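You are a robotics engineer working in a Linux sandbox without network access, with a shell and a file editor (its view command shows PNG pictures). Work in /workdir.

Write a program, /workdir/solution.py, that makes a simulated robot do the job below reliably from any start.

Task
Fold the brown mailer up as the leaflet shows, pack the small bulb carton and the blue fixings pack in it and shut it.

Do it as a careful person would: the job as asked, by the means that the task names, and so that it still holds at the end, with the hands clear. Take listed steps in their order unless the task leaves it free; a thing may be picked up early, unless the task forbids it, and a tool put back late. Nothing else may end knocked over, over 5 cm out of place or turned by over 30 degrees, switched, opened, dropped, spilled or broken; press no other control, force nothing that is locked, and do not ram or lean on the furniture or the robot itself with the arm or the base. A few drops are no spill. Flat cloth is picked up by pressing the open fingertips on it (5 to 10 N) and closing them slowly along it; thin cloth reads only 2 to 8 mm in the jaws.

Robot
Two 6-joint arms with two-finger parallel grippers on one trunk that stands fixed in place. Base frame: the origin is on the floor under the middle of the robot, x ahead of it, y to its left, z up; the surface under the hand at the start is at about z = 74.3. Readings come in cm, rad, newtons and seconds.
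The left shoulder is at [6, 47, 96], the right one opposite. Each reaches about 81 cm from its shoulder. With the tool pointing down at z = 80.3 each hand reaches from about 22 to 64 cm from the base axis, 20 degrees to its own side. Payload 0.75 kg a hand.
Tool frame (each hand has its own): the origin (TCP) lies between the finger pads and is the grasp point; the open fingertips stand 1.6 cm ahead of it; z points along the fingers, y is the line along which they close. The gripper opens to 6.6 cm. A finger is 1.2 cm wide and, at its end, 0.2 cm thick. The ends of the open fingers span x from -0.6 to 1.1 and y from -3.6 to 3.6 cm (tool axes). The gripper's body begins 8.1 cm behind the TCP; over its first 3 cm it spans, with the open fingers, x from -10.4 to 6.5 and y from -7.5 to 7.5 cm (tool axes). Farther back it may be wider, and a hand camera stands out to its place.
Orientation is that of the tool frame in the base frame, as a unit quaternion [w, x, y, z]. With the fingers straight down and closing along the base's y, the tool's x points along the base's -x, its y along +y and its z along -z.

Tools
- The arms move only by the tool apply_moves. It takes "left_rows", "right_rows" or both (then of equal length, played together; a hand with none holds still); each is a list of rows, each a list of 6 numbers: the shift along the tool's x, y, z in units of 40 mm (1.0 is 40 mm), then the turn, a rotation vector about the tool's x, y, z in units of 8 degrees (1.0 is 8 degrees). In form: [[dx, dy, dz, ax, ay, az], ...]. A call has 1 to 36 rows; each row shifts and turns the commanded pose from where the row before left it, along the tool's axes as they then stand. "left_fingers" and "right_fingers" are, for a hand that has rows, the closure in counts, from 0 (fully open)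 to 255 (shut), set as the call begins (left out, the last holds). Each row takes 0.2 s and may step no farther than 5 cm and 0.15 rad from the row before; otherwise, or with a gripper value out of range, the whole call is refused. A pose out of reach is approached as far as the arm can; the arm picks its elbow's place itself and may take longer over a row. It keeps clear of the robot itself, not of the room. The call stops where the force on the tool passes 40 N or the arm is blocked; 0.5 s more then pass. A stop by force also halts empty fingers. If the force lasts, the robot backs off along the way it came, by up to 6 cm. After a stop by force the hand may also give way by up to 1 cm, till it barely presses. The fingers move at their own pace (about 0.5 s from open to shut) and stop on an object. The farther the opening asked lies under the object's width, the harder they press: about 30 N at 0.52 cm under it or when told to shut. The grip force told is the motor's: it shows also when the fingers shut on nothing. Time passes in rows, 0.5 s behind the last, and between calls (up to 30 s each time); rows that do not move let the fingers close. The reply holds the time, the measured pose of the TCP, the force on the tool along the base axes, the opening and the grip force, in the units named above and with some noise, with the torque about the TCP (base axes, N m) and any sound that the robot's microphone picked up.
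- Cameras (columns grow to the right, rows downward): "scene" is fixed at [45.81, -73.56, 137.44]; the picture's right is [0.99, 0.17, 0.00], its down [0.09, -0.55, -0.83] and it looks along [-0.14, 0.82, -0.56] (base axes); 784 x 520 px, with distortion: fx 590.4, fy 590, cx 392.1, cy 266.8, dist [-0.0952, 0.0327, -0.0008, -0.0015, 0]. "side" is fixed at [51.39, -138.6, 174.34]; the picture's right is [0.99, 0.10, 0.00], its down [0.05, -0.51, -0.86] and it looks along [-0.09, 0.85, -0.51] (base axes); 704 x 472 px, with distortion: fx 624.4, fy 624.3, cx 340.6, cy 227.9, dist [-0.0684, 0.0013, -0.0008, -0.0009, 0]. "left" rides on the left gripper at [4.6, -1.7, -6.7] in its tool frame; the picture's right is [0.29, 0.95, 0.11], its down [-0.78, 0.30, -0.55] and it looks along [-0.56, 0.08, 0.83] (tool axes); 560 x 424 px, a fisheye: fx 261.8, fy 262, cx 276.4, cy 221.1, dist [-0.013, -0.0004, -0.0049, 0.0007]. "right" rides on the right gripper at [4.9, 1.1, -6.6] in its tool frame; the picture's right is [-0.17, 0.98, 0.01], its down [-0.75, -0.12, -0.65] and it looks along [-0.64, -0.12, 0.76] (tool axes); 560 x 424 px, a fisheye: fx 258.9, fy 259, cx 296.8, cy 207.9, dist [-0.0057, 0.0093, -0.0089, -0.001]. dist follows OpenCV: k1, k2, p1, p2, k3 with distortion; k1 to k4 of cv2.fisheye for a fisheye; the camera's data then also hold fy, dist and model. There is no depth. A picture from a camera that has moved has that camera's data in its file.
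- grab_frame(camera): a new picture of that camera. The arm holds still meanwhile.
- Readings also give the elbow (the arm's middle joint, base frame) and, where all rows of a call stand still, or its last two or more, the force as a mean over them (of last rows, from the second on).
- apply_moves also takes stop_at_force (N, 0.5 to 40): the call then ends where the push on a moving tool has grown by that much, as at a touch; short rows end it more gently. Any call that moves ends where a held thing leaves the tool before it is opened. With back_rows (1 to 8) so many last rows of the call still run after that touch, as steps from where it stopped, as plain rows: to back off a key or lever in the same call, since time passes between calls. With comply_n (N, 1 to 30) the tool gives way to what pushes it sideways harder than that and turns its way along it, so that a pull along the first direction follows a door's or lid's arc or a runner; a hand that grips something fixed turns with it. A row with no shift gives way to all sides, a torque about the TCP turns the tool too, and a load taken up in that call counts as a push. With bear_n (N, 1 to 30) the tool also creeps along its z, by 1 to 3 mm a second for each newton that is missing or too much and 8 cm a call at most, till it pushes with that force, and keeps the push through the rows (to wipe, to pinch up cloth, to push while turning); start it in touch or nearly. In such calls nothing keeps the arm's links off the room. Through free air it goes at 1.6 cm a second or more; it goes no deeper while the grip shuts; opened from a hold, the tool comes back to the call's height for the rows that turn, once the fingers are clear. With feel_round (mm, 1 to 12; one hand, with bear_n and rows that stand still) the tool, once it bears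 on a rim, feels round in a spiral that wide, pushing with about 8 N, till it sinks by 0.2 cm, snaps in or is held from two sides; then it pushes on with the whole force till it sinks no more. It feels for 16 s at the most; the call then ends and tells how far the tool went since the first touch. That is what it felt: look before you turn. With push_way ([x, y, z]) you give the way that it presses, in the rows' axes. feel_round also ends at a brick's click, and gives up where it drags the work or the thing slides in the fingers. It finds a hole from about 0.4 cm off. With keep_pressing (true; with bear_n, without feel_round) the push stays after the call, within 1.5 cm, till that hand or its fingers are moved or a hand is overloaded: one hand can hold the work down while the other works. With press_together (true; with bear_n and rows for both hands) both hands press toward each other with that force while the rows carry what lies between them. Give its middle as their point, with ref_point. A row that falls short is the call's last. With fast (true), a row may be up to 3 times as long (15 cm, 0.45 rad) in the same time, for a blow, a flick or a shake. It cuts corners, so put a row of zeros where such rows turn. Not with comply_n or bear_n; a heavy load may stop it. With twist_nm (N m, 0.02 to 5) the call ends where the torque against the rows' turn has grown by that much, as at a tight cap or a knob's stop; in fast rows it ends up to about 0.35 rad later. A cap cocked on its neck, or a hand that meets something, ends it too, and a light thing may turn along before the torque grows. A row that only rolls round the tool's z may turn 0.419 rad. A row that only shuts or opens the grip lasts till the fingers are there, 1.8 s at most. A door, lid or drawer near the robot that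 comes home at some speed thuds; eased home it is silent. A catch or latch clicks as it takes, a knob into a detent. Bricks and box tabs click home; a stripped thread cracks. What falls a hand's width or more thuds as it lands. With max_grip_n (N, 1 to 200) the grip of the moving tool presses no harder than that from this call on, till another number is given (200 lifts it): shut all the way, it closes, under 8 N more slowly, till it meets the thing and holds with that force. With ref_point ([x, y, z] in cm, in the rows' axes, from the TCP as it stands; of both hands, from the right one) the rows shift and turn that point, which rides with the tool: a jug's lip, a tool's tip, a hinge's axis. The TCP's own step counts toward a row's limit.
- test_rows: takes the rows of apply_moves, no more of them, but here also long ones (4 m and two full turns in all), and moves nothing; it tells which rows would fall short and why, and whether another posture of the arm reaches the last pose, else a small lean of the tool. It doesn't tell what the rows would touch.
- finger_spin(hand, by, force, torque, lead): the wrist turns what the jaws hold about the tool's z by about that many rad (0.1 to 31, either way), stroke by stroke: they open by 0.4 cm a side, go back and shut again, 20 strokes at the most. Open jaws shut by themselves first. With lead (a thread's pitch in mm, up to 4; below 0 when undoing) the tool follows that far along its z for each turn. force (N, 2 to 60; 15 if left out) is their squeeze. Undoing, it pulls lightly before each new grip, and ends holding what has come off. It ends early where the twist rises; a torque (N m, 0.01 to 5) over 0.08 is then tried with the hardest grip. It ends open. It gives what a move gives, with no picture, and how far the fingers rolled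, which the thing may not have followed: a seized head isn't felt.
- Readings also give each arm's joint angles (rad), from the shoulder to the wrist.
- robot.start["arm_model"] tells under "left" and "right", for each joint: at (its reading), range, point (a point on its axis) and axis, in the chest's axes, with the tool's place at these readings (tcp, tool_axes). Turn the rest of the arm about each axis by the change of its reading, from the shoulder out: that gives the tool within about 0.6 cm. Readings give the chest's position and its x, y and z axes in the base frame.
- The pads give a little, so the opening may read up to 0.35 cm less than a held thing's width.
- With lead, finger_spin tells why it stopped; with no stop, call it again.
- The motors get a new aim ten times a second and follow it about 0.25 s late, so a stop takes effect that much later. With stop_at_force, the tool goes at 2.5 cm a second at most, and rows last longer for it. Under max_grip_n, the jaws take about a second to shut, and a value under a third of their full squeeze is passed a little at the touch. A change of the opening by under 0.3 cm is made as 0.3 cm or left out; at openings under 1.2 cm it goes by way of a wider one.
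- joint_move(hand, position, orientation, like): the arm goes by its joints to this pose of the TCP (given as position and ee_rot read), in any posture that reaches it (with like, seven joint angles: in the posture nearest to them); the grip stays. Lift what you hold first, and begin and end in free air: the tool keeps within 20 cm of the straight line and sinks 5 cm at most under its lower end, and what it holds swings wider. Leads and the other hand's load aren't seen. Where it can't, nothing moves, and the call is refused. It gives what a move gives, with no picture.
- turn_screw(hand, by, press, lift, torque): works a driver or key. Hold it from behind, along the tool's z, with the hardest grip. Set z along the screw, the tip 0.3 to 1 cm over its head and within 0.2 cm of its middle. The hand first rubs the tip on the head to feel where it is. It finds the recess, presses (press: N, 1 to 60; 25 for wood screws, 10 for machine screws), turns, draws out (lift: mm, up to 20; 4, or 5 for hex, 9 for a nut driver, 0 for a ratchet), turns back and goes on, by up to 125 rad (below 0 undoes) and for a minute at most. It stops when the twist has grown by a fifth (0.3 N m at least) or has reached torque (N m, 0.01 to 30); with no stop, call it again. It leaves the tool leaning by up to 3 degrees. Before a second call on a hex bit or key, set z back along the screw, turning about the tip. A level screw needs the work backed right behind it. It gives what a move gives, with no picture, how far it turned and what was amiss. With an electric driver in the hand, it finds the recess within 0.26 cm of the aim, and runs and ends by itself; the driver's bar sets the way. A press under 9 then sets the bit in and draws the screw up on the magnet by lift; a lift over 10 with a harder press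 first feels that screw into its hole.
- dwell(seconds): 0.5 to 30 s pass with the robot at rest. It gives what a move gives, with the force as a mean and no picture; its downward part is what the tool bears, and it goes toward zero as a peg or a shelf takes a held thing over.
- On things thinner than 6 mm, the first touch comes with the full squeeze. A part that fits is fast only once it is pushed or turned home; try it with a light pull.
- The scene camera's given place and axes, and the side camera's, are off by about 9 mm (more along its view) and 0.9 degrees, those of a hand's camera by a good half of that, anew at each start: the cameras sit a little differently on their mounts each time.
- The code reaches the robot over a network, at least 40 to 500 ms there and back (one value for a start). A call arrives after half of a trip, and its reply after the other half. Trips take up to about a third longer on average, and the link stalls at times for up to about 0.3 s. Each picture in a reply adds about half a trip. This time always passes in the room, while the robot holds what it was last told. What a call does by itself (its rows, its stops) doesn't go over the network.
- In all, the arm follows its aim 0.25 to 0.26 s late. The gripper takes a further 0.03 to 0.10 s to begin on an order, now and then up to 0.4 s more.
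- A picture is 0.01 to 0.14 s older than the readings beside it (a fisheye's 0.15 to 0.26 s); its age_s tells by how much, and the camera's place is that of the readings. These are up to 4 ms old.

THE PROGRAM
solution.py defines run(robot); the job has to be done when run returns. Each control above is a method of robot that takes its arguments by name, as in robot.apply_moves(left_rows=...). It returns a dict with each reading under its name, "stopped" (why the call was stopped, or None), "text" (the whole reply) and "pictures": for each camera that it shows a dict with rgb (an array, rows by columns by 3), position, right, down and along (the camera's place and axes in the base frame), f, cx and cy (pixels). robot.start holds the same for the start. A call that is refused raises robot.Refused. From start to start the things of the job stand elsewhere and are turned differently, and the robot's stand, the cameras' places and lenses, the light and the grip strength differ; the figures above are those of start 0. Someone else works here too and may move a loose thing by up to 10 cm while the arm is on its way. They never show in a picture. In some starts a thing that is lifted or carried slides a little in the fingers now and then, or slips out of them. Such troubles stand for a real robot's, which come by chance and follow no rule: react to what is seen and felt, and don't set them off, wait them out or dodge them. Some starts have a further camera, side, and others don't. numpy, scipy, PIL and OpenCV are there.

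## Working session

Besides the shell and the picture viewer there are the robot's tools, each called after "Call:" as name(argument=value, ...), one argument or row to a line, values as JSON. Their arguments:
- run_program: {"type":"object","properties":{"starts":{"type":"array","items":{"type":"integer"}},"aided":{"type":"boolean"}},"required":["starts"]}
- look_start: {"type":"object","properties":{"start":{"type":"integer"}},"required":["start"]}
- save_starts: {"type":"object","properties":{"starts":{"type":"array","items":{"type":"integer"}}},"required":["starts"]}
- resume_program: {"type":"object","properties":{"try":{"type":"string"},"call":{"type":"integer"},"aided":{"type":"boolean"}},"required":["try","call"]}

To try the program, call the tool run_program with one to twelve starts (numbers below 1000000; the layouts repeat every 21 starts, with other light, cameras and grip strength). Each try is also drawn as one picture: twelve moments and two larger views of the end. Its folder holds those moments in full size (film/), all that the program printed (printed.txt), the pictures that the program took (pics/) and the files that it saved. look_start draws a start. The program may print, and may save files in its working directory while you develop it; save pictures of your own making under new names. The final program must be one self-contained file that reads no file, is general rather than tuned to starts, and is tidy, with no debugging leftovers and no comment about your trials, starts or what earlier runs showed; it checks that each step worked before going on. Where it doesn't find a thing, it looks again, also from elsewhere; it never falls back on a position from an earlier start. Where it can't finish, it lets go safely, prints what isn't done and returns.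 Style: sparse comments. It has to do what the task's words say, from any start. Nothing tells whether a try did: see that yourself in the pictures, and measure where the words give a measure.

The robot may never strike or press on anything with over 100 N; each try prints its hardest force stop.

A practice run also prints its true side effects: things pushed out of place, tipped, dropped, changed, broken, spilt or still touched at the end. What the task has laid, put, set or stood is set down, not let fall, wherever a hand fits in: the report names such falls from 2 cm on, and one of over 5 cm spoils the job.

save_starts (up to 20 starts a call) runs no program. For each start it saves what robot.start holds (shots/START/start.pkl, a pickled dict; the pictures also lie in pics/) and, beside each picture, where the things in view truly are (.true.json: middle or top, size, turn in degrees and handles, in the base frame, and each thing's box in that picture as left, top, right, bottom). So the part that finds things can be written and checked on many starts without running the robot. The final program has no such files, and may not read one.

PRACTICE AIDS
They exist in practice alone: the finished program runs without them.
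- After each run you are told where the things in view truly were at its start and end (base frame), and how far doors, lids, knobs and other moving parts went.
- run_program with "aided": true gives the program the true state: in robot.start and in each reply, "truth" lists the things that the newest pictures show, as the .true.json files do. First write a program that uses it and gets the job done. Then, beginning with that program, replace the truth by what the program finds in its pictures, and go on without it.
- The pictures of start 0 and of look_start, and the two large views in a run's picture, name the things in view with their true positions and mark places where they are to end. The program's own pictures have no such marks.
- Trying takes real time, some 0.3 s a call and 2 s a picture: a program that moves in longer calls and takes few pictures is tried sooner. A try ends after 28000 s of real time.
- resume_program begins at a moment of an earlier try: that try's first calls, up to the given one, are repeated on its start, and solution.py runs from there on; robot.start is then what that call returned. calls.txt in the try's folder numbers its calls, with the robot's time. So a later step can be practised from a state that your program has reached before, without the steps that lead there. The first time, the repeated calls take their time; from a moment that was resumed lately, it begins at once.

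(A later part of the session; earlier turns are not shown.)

View /workdir/tmp/a.png

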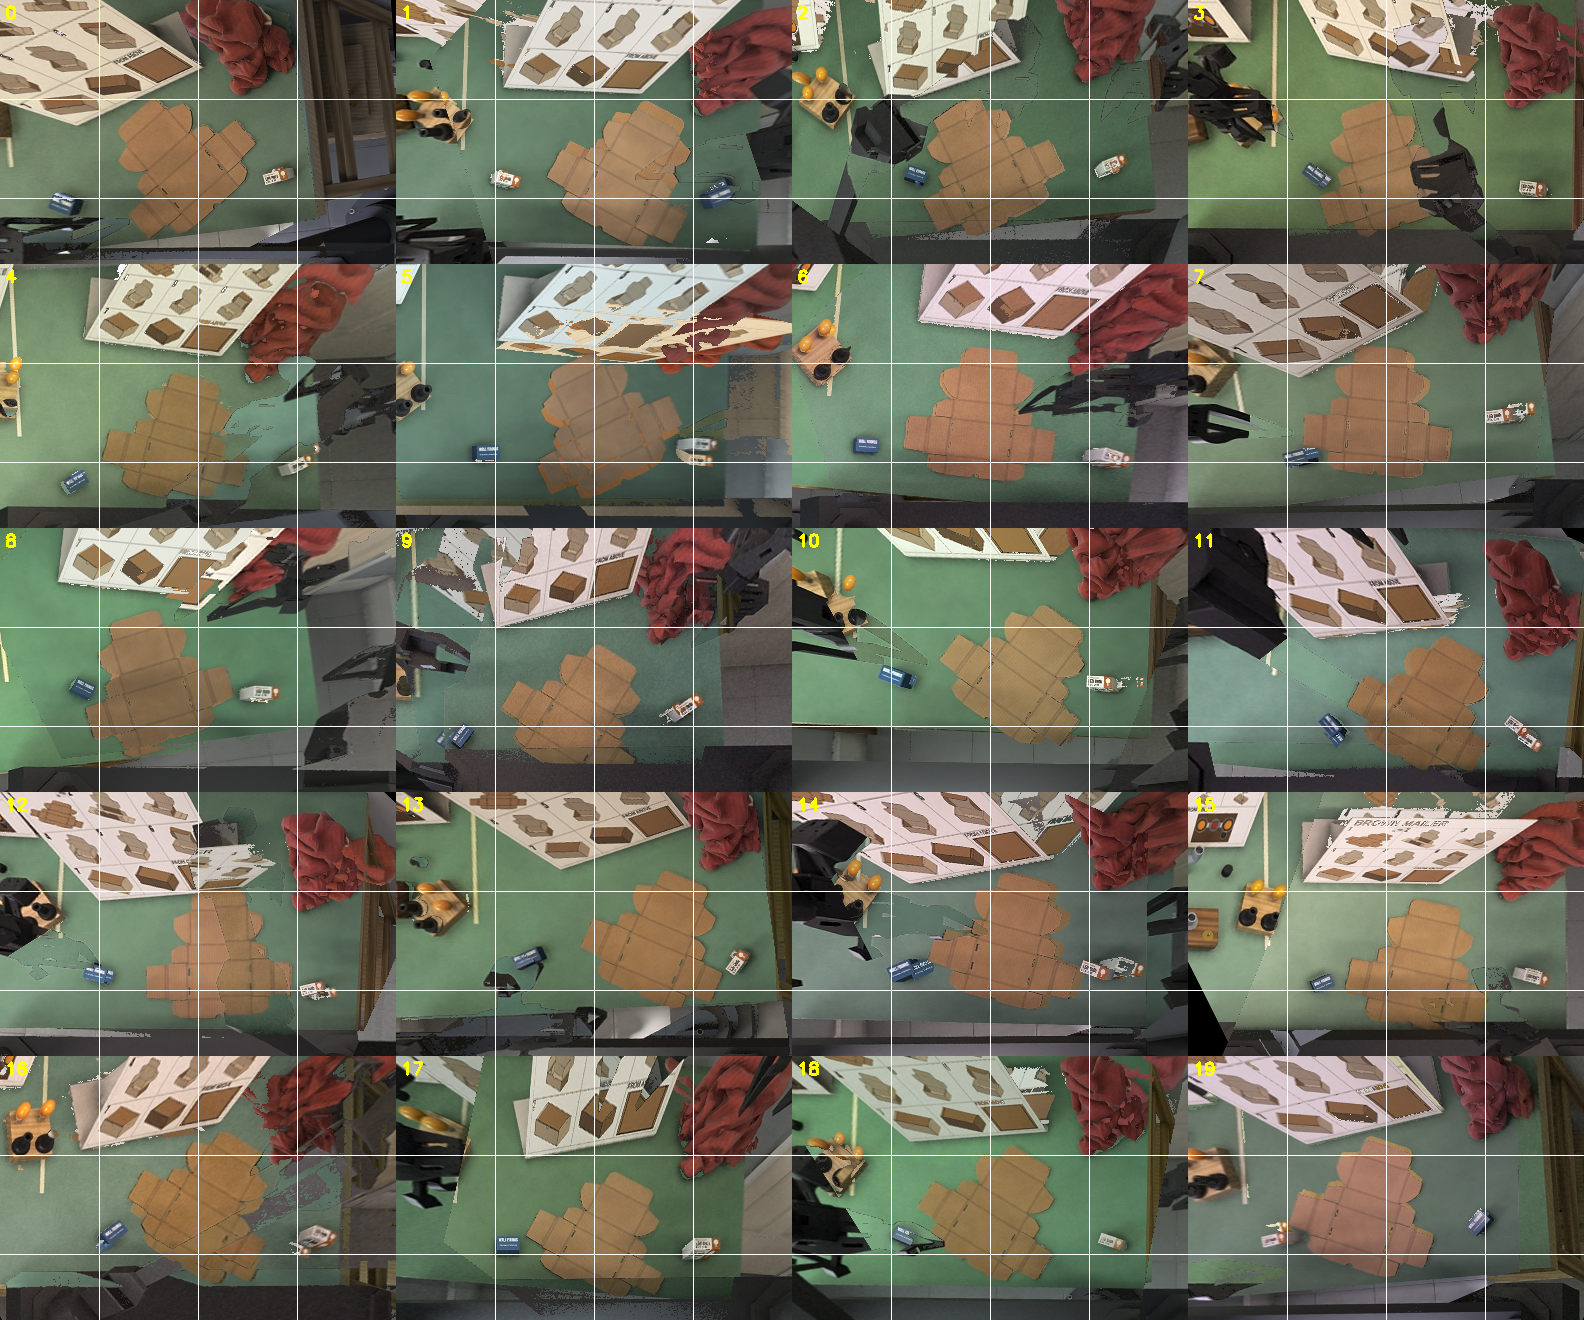

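```bash
cd /workdir && ls && wc -l src/*.py dev/*.py && cat src/00_base.py src/10_arm.py src/20_model.py
```

```text
dev
pics
runs
shots
solution.py
src
start0
tmp
    93 src/00_base.py
   152 src/10_arm.py
    81 src/20_model.py
   187 src/30_vision.py
   162 src/40_rig.py
   367 src/50_job.py
    15 dev/a_clamp.py
    20 dev/a_ear.py
    16 dev/a_ear2.py
    15 dev/a_hold.py
    20 dev/a_wall.py
    97 dev/base.py
    64 dev/cal1.py
    41 dev/cal2.py
    67 dev/clear.py
    36 dev/dry.py
    85 dev/exp.py
    42 dev/fing.py
   127 dev/h.py
     8 dev/jl.py
    50 dev/kin.py
  1052 dev/lib.py
    43 dev/model.py
    41 dev/opt.py
    41 dev/pick_cal.py
    17 dev/show.py
    25 dev/srch.py
     8 dev/t1.py
    15 dev/t2.py
    17 dev/t_cal.py
    12 dev/tr.py
    44 dev/util.py
  3060 total
"""Fold the brown mailer, pack the bulb carton and the fixings pack, and shut it.

Lengths are in cm. The mailer's frame has its origin on the table under the middle of the
base, u towards the lid, v to the left. A hand's pose is that of the point between its
fingertips. Moves are written for the right side and mirrored for the left.
"""
import cv2
import numpy as np
from scipy.ndimage import map_coordinates
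from scipy.optimize import least_squares
from scipy.spatial.transform import Rotation

X, Y, Z = np.eye(3)
SIDE = {"left": 1.0, "right": -1.0}
OTHER = {"left": "right", "right": "left"}
MIRROR = np.diag([1.0, -1.0, 1.0, 1.0])
rad, deg = np.radians, np.degrees


class Stuck(Exception):
    """A step that could not be done."""


def unit(v):
    v = np.asarray(v, float)
    return v / np.maximum(np.linalg.norm(v, axis=-1, keepdims=True), 1e-12)


def rotation(w):
    return cv2.Rodrigues(np.asarray(w, float))[0]


def turn_between(A, B):
    return Rotation.from_matrix(A[:3, :3].T @ B[:3, :3]).as_rotvec()


def pose(R=None, p=(0, 0, 0)):
    T = np.eye(4)
    if R is not None:
        T[:3, :3] = R
    T[:3, 3] = p
    return T


def shifted(T, by):
    return pose(T[:3, :3], T[:3, 3] + by)


def inv(T):
    return pose(T[:3, :3].T, -T[:3, :3].T @ T[:3, 3])


def apply(T, points):
    return np.asarray(points, float) @ T[:3, :3].T + T[:3, 3]


def about(point, axis, angle):
    R = rotation(np.asarray(axis, float) * angle)
    return pose(R, np.asarray(point, float) - R @ point)


def flat_pose(x, y, z, yaw):
    return pose(rotation(Z * yaw), (x, y, z))


def levelled(T, z):
    return flat_pose(T[0, 3], T[1, 3], z, np.arctan2(T[1, 0], T[0, 0]))


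def blend(A, B, t):
    return pose(A[:3, :3] @ rotation(t * turn_between(A, B)), (1 - t) * A[:3, 3] + t * B[:3, 3])


def axes_from(z, x):
    z = unit(z)
    x = unit(np.asarray(x, float) - np.dot(x, z) * z)
    return np.array([x, np.cross(z, x), z]).T


def tool(lean_u, lean_v, heading):
    """Axes of a tool that points down, its x at a heading, then tipped towards +u and +v."""
    h = rad(heading)
    return rotation(rad([lean_v, -lean_u, 0])) @ axes_from(-Z, (np.cos(h), np.sin(h), 0))


def sided(hand, T):
    return T if hand == "right" else MIRROR @ T @ MIRROR


def between(keys, x):
    """The rest of a table's row, interpolated over its first column."""
    first, *others = np.array(keys, float).T
    return [np.interp(x, first, column) for column in others]
# Arms

UPPER_ARM, FOREARM, CRANK = 30.59, 30.0, 0.1956
TIP = np.array([0.36, 0.0, 1.6])
WRIST_TO_TIP = TIP + 20.0 * Z
JOINT_STIFFNESS = np.array([62.0, 240.0, 250.0, 100.0, 140.0, 12.0])
WIDE = 6.6
PLATFORM = np.array([(-40, 17), (-70, 70), (79.3, 83.3)], float)
BODY = np.array([[(-3.2, 1.6), (-7.5, 7.5), (-10.5, -7.2)],
                 [(-11, -3), (-2.3, 2.3), (-13.5, -8.5)],
                 [(2, 6.6), (-1.5, 3.2), (-9.3, -6.2)],
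                 [(-3, 2.5), (-2.5, 2.5), (-23, -10)]]) - TIP[:, None]


def shoulder(hand):
    return np.array([6.0, 47.0 * SIDE[hand], 96.0])


def chain(hand, q):
    """Hand pose, joint axes and points on those axes."""
    m = -SIDE[hand]
    R0 = rotation(Z * m * q[0])
    elbow = shoulder(hand) + R0 @ rotation(Y * (q[1] + CRANK)) @ Z * UPPER_ARM
    R1 = R0 @ rotation(Y * (q[1] + q[2]))
    wrist = elbow + R1[:, 2] * FOREARM
    R2 = R1 @ rotation(Z * m * q[3])
    R = R2 @ rotation(Y * q[4]) @ rotation(Z * m * q[5])
    axes = np.array([m * Z, R0[:, 1], R0[:, 1], m * R1[:, 2], R2[:, 1], m * R[:, 2]])
    points = np.array([shoulder(hand), shoulder(hand), elbow, wrist, wrist, wrist])
    return pose(R, wrist + R @ WRIST_TO_TIP), axes, points


def joints(hand, T):
    w = apply(T, -WRIST_TO_TIP) - shoulder(hand)
    d = np.clip(np.linalg.norm(w), 5.0, UPPER_ARM + FOREARM - 1e-3)
    waist = np.arctan2(w[1], w[0])
    lean = np.arctan2(np.hypot(w[0], w[1]), w[2])
    excess = UPPER_ARM ** 2 - FOREARM ** 2
    upper = lean - np.arccos((d * d + excess) / (2 * UPPER_ARM * d)) - CRANK
    fore = lean + np.arccos((d * d - excess) / (2 * FOREARM * d))
    R = (rotation(Z * waist) @ rotation(Y * fore)).T @ T[:3, :3]
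    m = -SIDE[hand]
    return np.array([m * waist, upper, fore - upper, m * np.arctan2(R[1, 2], R[0, 2]),
                     np.arccos(np.clip(R[2, 2], -1, 1)), m * np.arctan2(R[2, 1], -R[2, 0])])


def joint_room(q):
    """Least distance in rad from a joint's end, a straight elbow or a straight wrist."""
    return min(1.15 - q[1], q[2] - 0.55, 2.75 - q[2], 2.9 - abs(q[3]), q[4] - 0.2, 2.0 - q[4],
               2.92 - abs(q[5]))


def finger_section(back):
    """Extent (x from, x to, y from, y to) of a finger, so far behind its tip."""
    return (np.interp(back, [0, 3, 6.6], [-0.5, -1.55, -3.4]),
            np.interp(back, [0, 3, 4.7, 6.6], [0.5, 1.1, 1.45, 2.0]),
            np.interp(back, [0, 3, 8.8], [0, 0.28, 1.1]),
            np.interp(back, [0, 3, 5, 6.7], [0.2, 1.45, 2.2, 2.6]))


def finger_points(opening, pitch=0.5):
    back = np.arange(0, 8.8, pitch)
    x0, x1, y0, y1 = finger_section(back)
    return np.vstack([np.c_[x, s * (opening / 2 + y), -back]
                      for s in (1, -1) for x in (x0, x1) for y in (y0, y1)])


def box_points(box):
    grid = np.stack(np.meshgrid(*[np.linspace(a, b, int((b - a) / 2) + 2) for a, b in box]), -1)
    grid = grid.reshape(-1, 3)
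    return grid[((grid == box[:, 0]) | (grid == box[:, 1])).sum(1) >= 2]


BODY_POINTS = np.vstack([box_points(box) for box in BODY])


def hand_points(hand, T, opening):
    return apply(T, np.vstack([BODY_POINTS * [1, -SIDE[hand], 1], finger_points(opening, 1.5)]))


def outside(excess):
    return np.linalg.norm(np.maximum(excess, 0), axis=-1) + np.minimum(excess.max(-1), 0)


def box_distance(points, box):
    return outside(np.maximum(box[..., 0] - points, points - box[..., 1]))


def body_distance(hand, T, points):
    local = apply(inv(T), points) * [1, -SIDE[hand], 1]
    return box_distance(local[:, None], BODY).min()


def finger_distance(T, opening, points):
    x, y, z = apply(inv(T), points).T
    y = np.abs(y) - opening / 2
    x0, x1, y0, y1 = finger_section(-z)
    return outside(np.c_[np.maximum(x0 - x, x - x1) * 0.95, np.maximum(y0 - y, (y - y1) * 0.92),
                         np.maximum(z, -z - 8.8)]).min()


class Arm:
    """One arm: its calibration, and the rows that make its soft joints follow a path."""

    def __init__(self, hand, reply):
        self.hand = hand
        self.offset = np.zeros(6)
        self.drag = np.zeros(6)
        self.trim = np.zeros(6)
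        self.read(reply)
        self.width = self.opening
        self.mount = None
        self.resync()

    def read(self, reply):
        self.q = np.delete(np.asarray(reply[self.hand + "_joint angles"], float), 2)
        self.opening = reply[self.hand + "_opening"]
        self.felt = np.asarray(reply[self.hand + "_contact_force"], float)

    @property
    def pose(self):
        return chain(self.hand, self.q + self.offset)[0]

    def resync(self, stopped=False):
        self.goal, self.push = self.pose, np.zeros(3)
        self.sent = chain(self.hand, self.q)[0] @ pose(None, -TIP) if stopped else self.command(self.goal, self.push)

    def command(self, T, push):
        """The TCP pose to ask for so that the hand rests at T and pushes with that force."""
        q = joints(self.hand, T)
        _, axes, points = chain(self.hand, q)
        reach = 0.6 * np.sin(q[1] + 0.2) + 0.4 * np.sin(q[1] + q[2]) - 0.75
        sag = np.array([0, 17 + 28 * reach, 6, 0, 0, 0]) / 1000
        friction = np.array([2, 13 + 12 * reach, 7.5, 3, 4, 3]) / 1000
        strain = np.cross(axes, T[:3, 3] - points) @ push / 100 / JOINT_STIFFNESS
        aim = q - self.offset - sag + self.drag * friction + strain + self.trim
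        return chain(self.hand, aim)[0] @ pose(None, -TIP)

    def correct(self, most=0.02):
        """Learns from where the arm came to rest."""
        miss = joints(self.hand, self.goal) - self.offset - self.q
        self.trim = np.clip(self.trim + 0.85 * miss, -most, most)

    def row(self, T, push):
        moved = joints(self.hand, T) - joints(self.hand, self.goal)
        self.drag = np.clip(self.drag + moved / 0.005, -1, 1)
        self.goal, self.push = T, push
        aim = self.command(T, push)
        shift, turn = apply(inv(self.sent), aim[:3, 3]), turn_between(self.sent, aim)
        part = 1 / max(1.0, np.linalg.norm(shift) / 4.9, np.linalg.norm(turn) / 0.148)
        self.sent = self.sent @ pose(rotation(turn * part), shift * part)
        return [float(v) for v in np.r_[shift / 4, turn / rad(8)] * part]
# The mailer

CARD = 0.3


def blank_panels():
    """name: (parent, point on the crease, crease axis, outline), as the blank lies flat."""
    def both(half):
        return half + [(u, -v) for u, v in half[::-1]]

    notch = [(-11.15 + 0.95 * np.sin(a), 0.95 * np.cos(a)) for a in rad([0, 35, 70])]
    tuck = [(26.83, 5.4), (26.7, 6.3), (26.1, 7.2), (25, 7.6), (21.71, 7.75)]
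    ear = [(5.65, 8.99), (10.95, 8.99), (10.8, 11.3), (9.3, 13.75), (6.1, 13.75), (5.65, 13.2)]
    wing = [(11.4, 8.2), (20.85, 8.2), (19.25, 12.92), (15.85, 12.92), (13.9, 11.7), (13, 11.05),
            (12.1, 10), (11.55, 9)]
    outer = [(-5.55, 9.33), (5.55, 9.33), (5.55, 15.14), (-5.55, 15.14)]
    top = [(-5.15, 15.14), (5.15, 15.14), (5.15, 15.82), (-5.15, 15.82)]
    inner = [(-5.15, 15.82), (5.15, 15.82), (4.87, 21.25), (-4.87, 21.25)]
    panels = {
        "base": (None, None, None, both([(5.4, 9.33), (-5.4, 9.33)])),
        "front": ("base", (-5.4, 0), Y, both([(-5.4, 8.99), (-11.15, 8.99)] + notch)),
        "back": ("base", (5.4, 0), -Y, both([(11.22, 8.99), (5.4, 8.99)])),
        "lid": ("back", (11.22, 0), -Y, both([(21.71, 8.2), (11.22, 8.2)])),
        "tuck": ("lid", (21.71, 0), -Y, both(tuck)),
    }
    for side, s in SIDE.items():
        for name, parent, outline in (
                ("back ear", "back", ear), ("front ear", "front", [(-u, v) for u, v in ear[::-1]]),
                ("wing", "lid", wing), ("outer", "base", outer),
                ("top", side + " outer", top), ("inner", side + " top", inner)):
            crease = (0, s * min(v for _, v in outline))
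            panels[f"{side} {name}"] = (parent, crease, s * X, [(u, s * v) for u, v in outline][::int(s)])
    return panels


PANELS = blank_panels()
CREASES = list(PANELS)[1:]
OUTLINES = {name: np.array(panel[3], float) for name, panel in PANELS.items()}


def named(side, panel):
    return panel if panel in PANELS else f"{side} {panel}".replace("_", " ")


def fold(angles):
    """Pose of each panel in the mailer's frame, for crease angles in degrees."""
    frames = {"base": np.eye(4)}
    for name in CREASES:
        parent, point, axis, _ = PANELS[name]
        frames[name] = frames[parent] @ about([*point, CARD / 2], axis, rad(angles.get(name, 0.0)))
    return frames


def depth_in(name, point):
    return cv2.pointPolygonTest(OUTLINES[name].astype(np.float32), (float(point[0]), float(point[1])), True)


def rim(name, pitch):
    """Points along a panel's outline, and the outward directions there."""
    points, normals = [], []
    for a, b in zip(OUTLINES[name], np.roll(OUTLINES[name], -1, 0)):
        count = int(np.linalg.norm(b - a) / pitch + 0.5)
        along = unit(b - a)
        points += [[*(a + (b - a) * (k + 0.5) / count), CARD / 2] for k in range(count)]
        normals += [[along[1], -along[0], 0]] * count
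    return np.array(points), np.array(normals)


def face(name, pitch):
    low, high = OUTLINES[name].min(0), OUTLINES[name].max(0)
    us, vs = [np.linspace(a, b, int((b - a) / pitch) + 3)[1:-1] for a, b in zip(low, high)]
    return np.array([(u, v, CARD / 2) for u in us for v in vs if depth_in(name, (u, v)) > 0.2])


SURFACE = {name: np.vstack([np.c_[outline, np.full(len(outline), CARD / 2)], rim(name, 0.8)[0], face(name, 1.6)])
           for name, outline in OUTLINES.items()}


def card_points(angles, skip=()):
    frames = fold(angles)
    return np.vstack([apply(frames[name], SURFACE[name]) for name in PANELS if name not in skip])
```

```bash
cd /workdir && cat src/30_vision.py src/40_rig.py
```

```text
# Seeing

class Picture:
    def __init__(self, data):
        self.rgb = cv2.GaussianBlur(np.asarray(data["rgb"], np.float32), (0, 0), 0.7) + 4
        self.tint = np.log(self.rgb[..., 0] / self.rgb[..., 1])
        self.light = self.rgb.max(2)
        u, _, vt = np.linalg.svd(np.array([data["right"], data["down"], data["along"]], float).T)
        self.T = pose(u @ vt, data["position"])
        self.f = np.array([data["f"], data.get("fy", data["f"])], float)
        self.c = np.array([data["cx"], data["cy"]], float)
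        self.k = np.asarray(data["dist"], float)
        self.q = None

    def pixels(self, local):
        r = np.maximum(np.hypot(local[..., 0], local[..., 1]), 1e-9)
        t = np.arctan2(r, local[..., 2])
        s, k = np.minimum(t * t, 1.7), self.k
        t = t * (1 + s * (k[0] + s * (k[1] + s * (k[2] + s * k[3]))))
        return local[..., :2] * (t / r)[..., None] * self.f + self.c

    def project(self, points, T=None):
        return self.pixels(apply(inv(self.T if T is None else T), points))


def sample(image, px):
    return map_coordinates(image, [px[..., 1], px[..., 0]], order=1, cval=0)


def nudged(T, x):
    return T @ pose(rotation(x[:3]), x[3:])


def crossing(profiles):
    """Where each profile passes from its first value to its last, in samples."""
    left = (profiles - profiles[:, -1:]) / (profiles[:, :1] - profiles[:, -1:] + 1e-6)
    return np.clip(left, 0, 1).sum(1) - 0.5


def search_lines(picture, T, points, along, reach):
    px = picture.project(points, T)
    d = picture.project(points + 0.02 * along, T) - px
    normals = unit(np.c_[-d[:, 1], d[:, 0]])
    steps = np.arange(-reach - 4, reach + 4.1, 0.5)
    return px[:, None] + normals[:, None] * steps[None, :, None], normals, steps


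def best_steps(lines, normals, values, score, least):
    """Sub-pixel place of the best scoring step on each search line."""
    k, i = score.argmax(1), np.arange(len(score))
    fine = 0.5 * crossing(values[i[:, None], k[:, None] + np.arange(3, 14)])
    return lines[i, k + 3] + normals * fine[:, None], normals, score[i, k] > least


def finger_edges(picture, T, points, along, reach):
    lines, normals, _ = search_lines(picture, T, points, along, reach)
    light = sample(picture.light, lines)
    score = (light[:, 10:-6] - light[:, 6:-10]) / (light[:, 4:-12] + 15)
    return best_steps(lines, normals, light, score, 0.15)


def table_edges(picture, T, points, along, reach):
    """Edges from brown card to green table."""
    lines, normals, steps = search_lines(picture, T, points, along, reach)
    tint, light = sample(picture.tint, lines), sample(picture.light, lines)
    inner, outer = tint[:, :-16], tint[:, 16:]
    ok = (inner > 0.03) & (outer < 0) & (inner - outer > 0.27) & (light[:, :-16] > 60)
    ok &= light[:, 16:] > 0.45 * light[:, :-16]
    score = (tint[:, 6:-10] - tint[:, 10:-6]) * ok * (1 - 0.3 * np.abs(steps[8:-8]) / reach)
    return best_steps(lines, normals, tint, score, 0.07)


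def fit_camera(picture, T, points, along, find_edges, reaches, spread):
    """The camera pose that lays known edges on the picture, its information and its support."""
    x, information, support = np.zeros(6), np.zeros((6, 6)), 0
    for reach in reaches:
        px, normals, ok = find_edges(picture, nudged(T, x), points, along, reach)

        def misfit(y):
            return np.r_[((picture.project(points, nudged(T, y)) - px) * normals).sum(1)[ok], y / spread]

        fit = least_squares(misfit, x, loss="cauchy", f_scale=reach / 4, x_scale=spread, max_nfev=12)
        x, information = fit.x, fit.jac[:-6].T @ fit.jac[:-6]
        support = (np.abs(fit.fun[:-6]) < 1).sum()
    return nudged(T, x), information, support


def finger_outline(opening):
    corners = np.array([(1.11, 1.45, -3), (0.49, 0.18, 0), (0.49, 0, 0), (-0.49, 0, 0), (-1.53, 0.28, -3)])
    points, along = [], []
    for s in (1, -1):
        c = (corners + Y * opening / 2) * [1, s, 1]
        for a, b, count in ((c[0], c[1], 14), (c[2], c[3], 6), (c[3], c[4], 14)):
            points += [a + (b - a) * t for t in np.linspace(0, 1, count + 2)[1:-1]]
            along += [s * unit(b - a)] * count
    return np.array(points), np.array(along)


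def blank_outline():
    edge = [(p, d) for name in PANELS for p, d in zip(*rim(name, 0.5))
            if all(depth_in(other, p + 0.6 * d) < -0.35 for other in PANELS)
            and not (abs(p[1]) > 21.2 and 1.6 < abs(p[0]) < 4.05)]
    return np.array([p for p, _ in edge]), np.array([d for _, d in edge])


BLANK_EDGE, BLANK_OUT = blank_outline()


def camera_over_blank(picture, T, reaches):
    """The camera's pose in the frame of the flat blank, from a guess at it."""
    facing = ((T[:3, 3] - BLANK_EDGE) * BLANK_OUT).sum(1) > 0
    points = BLANK_EDGE + np.outer(np.where(facing, -0.5, 0.5) * CARD, Z)
    return fit_camera(picture, T, points, np.cross(Z, BLANK_OUT), table_edges, reaches,
                      np.repeat([0.03, 0.7], 3))


def find_blank(pictures, height):
    """Rough pose of the flat blank, by matching its shape to the brown seen on the table."""
    xs, ys = np.arange(-10, 90, 0.5), np.arange(-65, 65, 0.5)
    ground = np.stack([*np.meshgrid(xs, ys, indexing="ij"), np.full((len(xs), len(ys)), height)], -1)
    brown = np.zeros(ground.shape[:2], np.float32)
    for picture in pictures:
        px = picture.project(ground)
        tint, light = sample(picture.tint, px), sample(picture.light, px)
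        brown += (light > 70) * (((tint > 0.07) & (tint < 0.55)) * 1.0 - (tint < -0.05))
    best = (-np.inf, None)
    for yaw in rad(np.arange(-180, 180, 3)):
        shape = np.zeros((129, 129), np.float32)
        for outline in OUTLINES.values():
            corners = (outline @ rotation(Z * yaw)[:2, :2].T)[:, ::-1] * 2 + 64
            cv2.fillPoly(shape, [np.round(corners).astype(np.int32)], 1.0)
        shape = 2 * shape - cv2.dilate(shape, np.ones((13, 13), np.uint8))
        _, score, _, (j, i) = cv2.minMaxLoc(cv2.matchTemplate(brown, shape, cv2.TM_CCORR))
        if score > best[0]:
            best = (score, flat_pose(xs[i + 64], ys[j + 64], height, yaw))
    return best[1]


def calibrate(arms, pictures, M):
    """Joint offsets, camera mounts and the blank's pose, from views of the flat blank."""
    mount_spread = np.repeat([0.006, 0.5], 3)
    given = {hand: arm.mount for hand, arm in arms.items()}

    def weight(information, floor):
        spread = np.linalg.inv(information + 1e-3 * np.eye(6)) * 0.5 + np.diag(np.repeat(floor, 3) ** 2)
        return np.linalg.cholesky(np.linalg.inv(spread)).T

    def error(seen, T):
        return seen[1] @ np.r_[turn_between(seen[0], T), apply(inv(seen[0]), T[:3, 3])]

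    def adopt(x):
        for (hand, arm), part in zip(arms.items(), x[4:].reshape(-1, 12)):
            arm.offset, arm.mount = 0.03 * part[:6], nudged(given[hand], part[6:] * mount_spread)
        return M @ flat_pose(*x[:3], 0.05 * x[3])

    def camera(arm, picture):
        return chain(arm.hand, picture.q + arm.offset)[0] @ arm.mount

    def misfit(x):
        back = inv(adopt(x))
        return np.concatenate([x[4:], *[error(seen, arms[hand].mount) for hand, seen in mounts.items()],
                               *[error(seen, back @ camera(arm, picture)) for arm, picture, seen in views]])

    mounts = {}
    for hand, arm in arms.items():
        fits = [fit_camera(picture, arm.mount, *finger_outline(arm.opening), finger_edges,
                           (30, 20, 10, 5, 3), mount_spread) for picture in pictures[hand]]
        fits = sorted(fits, key=lambda fit: -fit[2])[:5]
        middle = np.median([fit[0][:3, 3] for fit in fits], 0)
        T, information, _ = min(fits, key=lambda fit: np.linalg.norm(fit[0][:3, 3] - middle))
        mounts[hand] = (T, weight(information, [0.004, 0.02]))
    x, views = np.zeros(4 + 12 * len(arms)), []
    for reaches in ((30, 30, 20, 12, 8, 5, 3), (15, 8, 5, 3), (5, 3)):
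        x = least_squares(misfit, x, loss="soft_l1", f_scale=2.0, max_nfev=30).x
        back, views = inv(adopt(x)), []
        for hand, arm in arms.items():
            for picture in pictures[hand]:
                T, information, support = camera_over_blank(picture, back @ camera(arm, picture), reaches)
                if support >= 40:
                    views.append((arm, picture, (T, weight(information, [0.002, 0.05]))))
    fit = least_squares(misfit, x, loss="soft_l1", f_scale=2.0, max_nfev=30)
    found = adopt(fit.x)
    for hand, arm in arms.items():
        for picture in pictures[hand]:
            picture.T = camera(arm, picture)
    enough = all(sum(view[0] is arm for view in views) >= 4 for arm in arms.values())
    return found, enough and np.median(np.abs(fit.fun)) < 2
# Moving

class Rig:
    """Both arms, what is known of the mailer, and moves that keep clear of it."""

    def __init__(self, robot):
        self.robot = robot
        self.arms = {hand: Arm(hand, robot.start) for hand in SIDE}
        for hand, arm in self.arms.items():
            arm.mount = inv(arm.pose) @ Picture(robot.start["pictures"][hand]).T
            arm.sent = pose(tool(0, 0, 180), apply(arm.pose, -TIP) + 0.65 * Z)
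        self.M = flat_pose(35, 0, 74.3, 0)
        self.angles = dict.fromkeys(CREASES, 0.0)
        self.items = {}
        self.heard = ""

    def note(self, reply):
        for arm in self.arms.values():
            arm.read(reply)
        self.heard += reply["text"]

    def wait(self, seconds):
        self.note(self.robot.dwell(seconds=float(np.clip(seconds, 0.5, 30))))

    def look(self, hand):
        arm = self.arms[hand]
        picture = Picture(self.robot.grab_frame(camera=hand)["pictures"][hand])
        picture.T, picture.q = arm.pose @ arm.mount, arm.q
        return picture

    def play(self, tracks, grip=None, **options):
        """Sends one row for each (pose, push) of the tracks; False if the robot cut them short."""
        for hand, width in (grip or {}).items():
            self.arms[hand].width = width
            options[hand + "_fingers"] = int(round(255 * (1 - np.clip(width / WIDE, 0, 1))))
        for first in range(0, max(map(len, tracks.values())), 36):
            rows = {hand + "_rows": [self.arms[hand].row(*point) for point in track[first:first + 36]]
                    for hand, track in tracks.items()}
            reply = self.robot.apply_moves(**rows, **options)
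            self.note(reply)
            if reply["stopped"] or "out of reach" in reply["text"]:
                for hand, arm in self.arms.items():
                    held = arm.goal, arm.push
                    if hand in tracks or reply["stopped"]:
                        arm.resync(reply["stopped"])
                    if hand not in tracks and reply["stopped"] and held[1].any():
                        self.note(self.robot.apply_moves(**{hand + "_rows": [arm.row(*held)]}))
                return False
        return True

    def move(self, hand, path, push=(0, 0, 0), step=1.0, grip=None, **options):
        """Goes through the poses in straight lines while the push changes evenly to the one given."""
        arm = self.arms[hand]
        poses = [arm.goal]
        for T in np.reshape(path, (-1, 4, 4)):
            last = poses[-1]
            count = int(max(np.linalg.norm(T[:3, 3] - last[:3, 3]) / step,
                            np.linalg.norm(turn_between(last, T)) / 0.1)) + 1
            poses += [blend(last, T, (k + 1) / count) for k in range(count)]
        poses += poses[-1:] * int(np.linalg.norm(np.subtract(push, arm.push)) / 4 + 2 - len(poses))
        pushes = np.linspace(arm.push, push, len(poses))
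        return self.play({hand: list(zip(poses, pushes))[1:]}, None if grip is None else {hand: grip}, **options)

    def approach(self, hand, T, within=0.13):
        """Goes to T through free air, and again the same way for as long as the hand lands off it."""
        arm = self.arms[hand]
        path, origin = [T, T], arm.goal
        for _ in range(4):
            self.move(hand, path, step=0.6)
            if np.linalg.norm((arm.pose - T)[:3, 3] * (1, 1, 0.5)) < within:
                break
            arm.correct()
            path = [origin, origin, T, T]

    def sweep(self, routes, grip=None):
        """Moves hands along routes of joint angles."""
        tracks = {}
        for hand, route in routes.items():
            route = [joints(hand, self.arms[hand].goal), *route]
            tracks[hand] = []
            for a, b in zip(route, route[1:]):
                way = [chain(hand, q)[0] for q in np.linspace(a, b, 9)]
                pace = max(max(np.linalg.norm(B[:3, 3] - A[:3, 3]) / 3, np.linalg.norm(turn_between(A, B)) / 0.13)
                           for A, B in zip(way, way[1:]))
                count = int(max(8 * pace, np.abs(b - a).max() / 0.2)) + 2
                tracks[hand] += [(chain(hand, q)[0], np.zeros(3)) for q in np.linspace(a, b, count)[1:]]
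        length = max(map(len, tracks.values())) + 2
        return self.play({hand: track + track[-1:] * (length - len(track)) for hand, track in tracks.items()}, grip)

    def obstacles(self, hand):
        other = self.arms[OTHER[hand]]
        things = [apply(T, box_points(np.c_[-size, size] / 2)) for T, size in self.items.values()]
        return np.vstack([apply(self.M, card_points(self.angles)), *things,
                          hand_points(other.hand, other.pose, other.opening)])

    def clearance(self, hand, T, opening, obstacles):
        own = hand_points(hand, T, opening)
        return np.array([body_distance(hand, T, obstacles), finger_distance(T, opening, obstacles),
                         box_distance(own, PLATFORM).min(), own[:, 2].min() - self.M[2, 3],
                         self.back_limit - own[:, 0].max()])

    def route(self, hand, T, margin=1.5):
        """A short list of joint angles that leads to T and keeps the hand clear of everything."""
        arm, obstacles = self.arms[hand], self.obstacles(hand)
        start, end = joints(hand, arm.goal), joints(hand, T)
        scale = np.array([55, 50, 35, 15, 22, 10])

        def room(q):
            return self.clearance(hand, chain(hand, q)[0], arm.opening, obstacles)

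        ends = [(q, room(q)) for q in (start, end)]

        def free(a, b):
            count = int(np.linalg.norm((b - a) * scale) / 1.2) + 2
            for q in np.linspace(a, b, count)[np.argsort(np.arange(count) % 4, kind="stable")]:
                least = np.minimum(*[had - 0.15 + 0.1 * np.linalg.norm((q - e) * scale) for e, had in ends])
                if np.any(room(q) < np.minimum(least, margin)):
                    return False
            return True

        if free(start, end):
            return [end]
        random = np.random.default_rng(0)
        trees = [[[start]], [[end]]]
        for attempt in range(1500):
            tree, facing = trees[attempt % 2], trees[1 - attempt % 2]
            branch = tree[random.integers(len(tree))]
            last = chain(hand, branch[-1])[0]
            away = random.uniform(0, 5) * Z - random.uniform(0, 5) * last[:3, 2] + random.normal(0, 2.5, 3)
            q = joints(hand, shifted(last, away))
            q[3:] += random.uniform(0, 0.6) * random.integers(2) * (facing[0][0] - q)[3:]
            if joint_room(q) < min(0, joint_room(branch[-1])) or not free(branch[-1], q):
                continue
            tree.append(branch + [q])
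            nearest = min(facing, key=lambda way: np.linalg.norm((way[-1] - q) * scale) - 3 * len(way))
            if free(q, nearest[-1]):
                way = (tree[-1] + nearest[::-1])[::1 if attempt % 2 == 0 else -1]
                for k in range(len(way) - 2, 0, -1):
                    if free(way[k - 1], way[k + 1]):
                        del way[k]
                return way[1:]
        raise Stuck(f"the {hand} hand finds no clear way")

    def travel(self, hand, T, grip=None):
        arm = self.arms[hand]
        arm.trim = np.zeros(6)
        if grip is not None and abs(grip - arm.width) > 0.05:
            obstacles, here = self.obstacles(hand), arm.goal
            for _ in range(7):
                if all(finger_distance(here, w, obstacles) > 1 for w in np.linspace(arm.opening, grip, 4)):
                    break
                here = shifted(here, -here[:3, 2])
            if here is not arm.goal:
                self.move(hand, here)
            self.move(hand, here, grip=grip)
        if not self.sweep({hand: self.route(hand, T)}):
            raise Stuck(f"the {hand} hand was stopped on its way")
        if np.linalg.norm((arm.pose - T)[:3, 3]) > 0.7:
            arm.resync()
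            self.move(hand, [T, T])

    back_limit = 57.0
```

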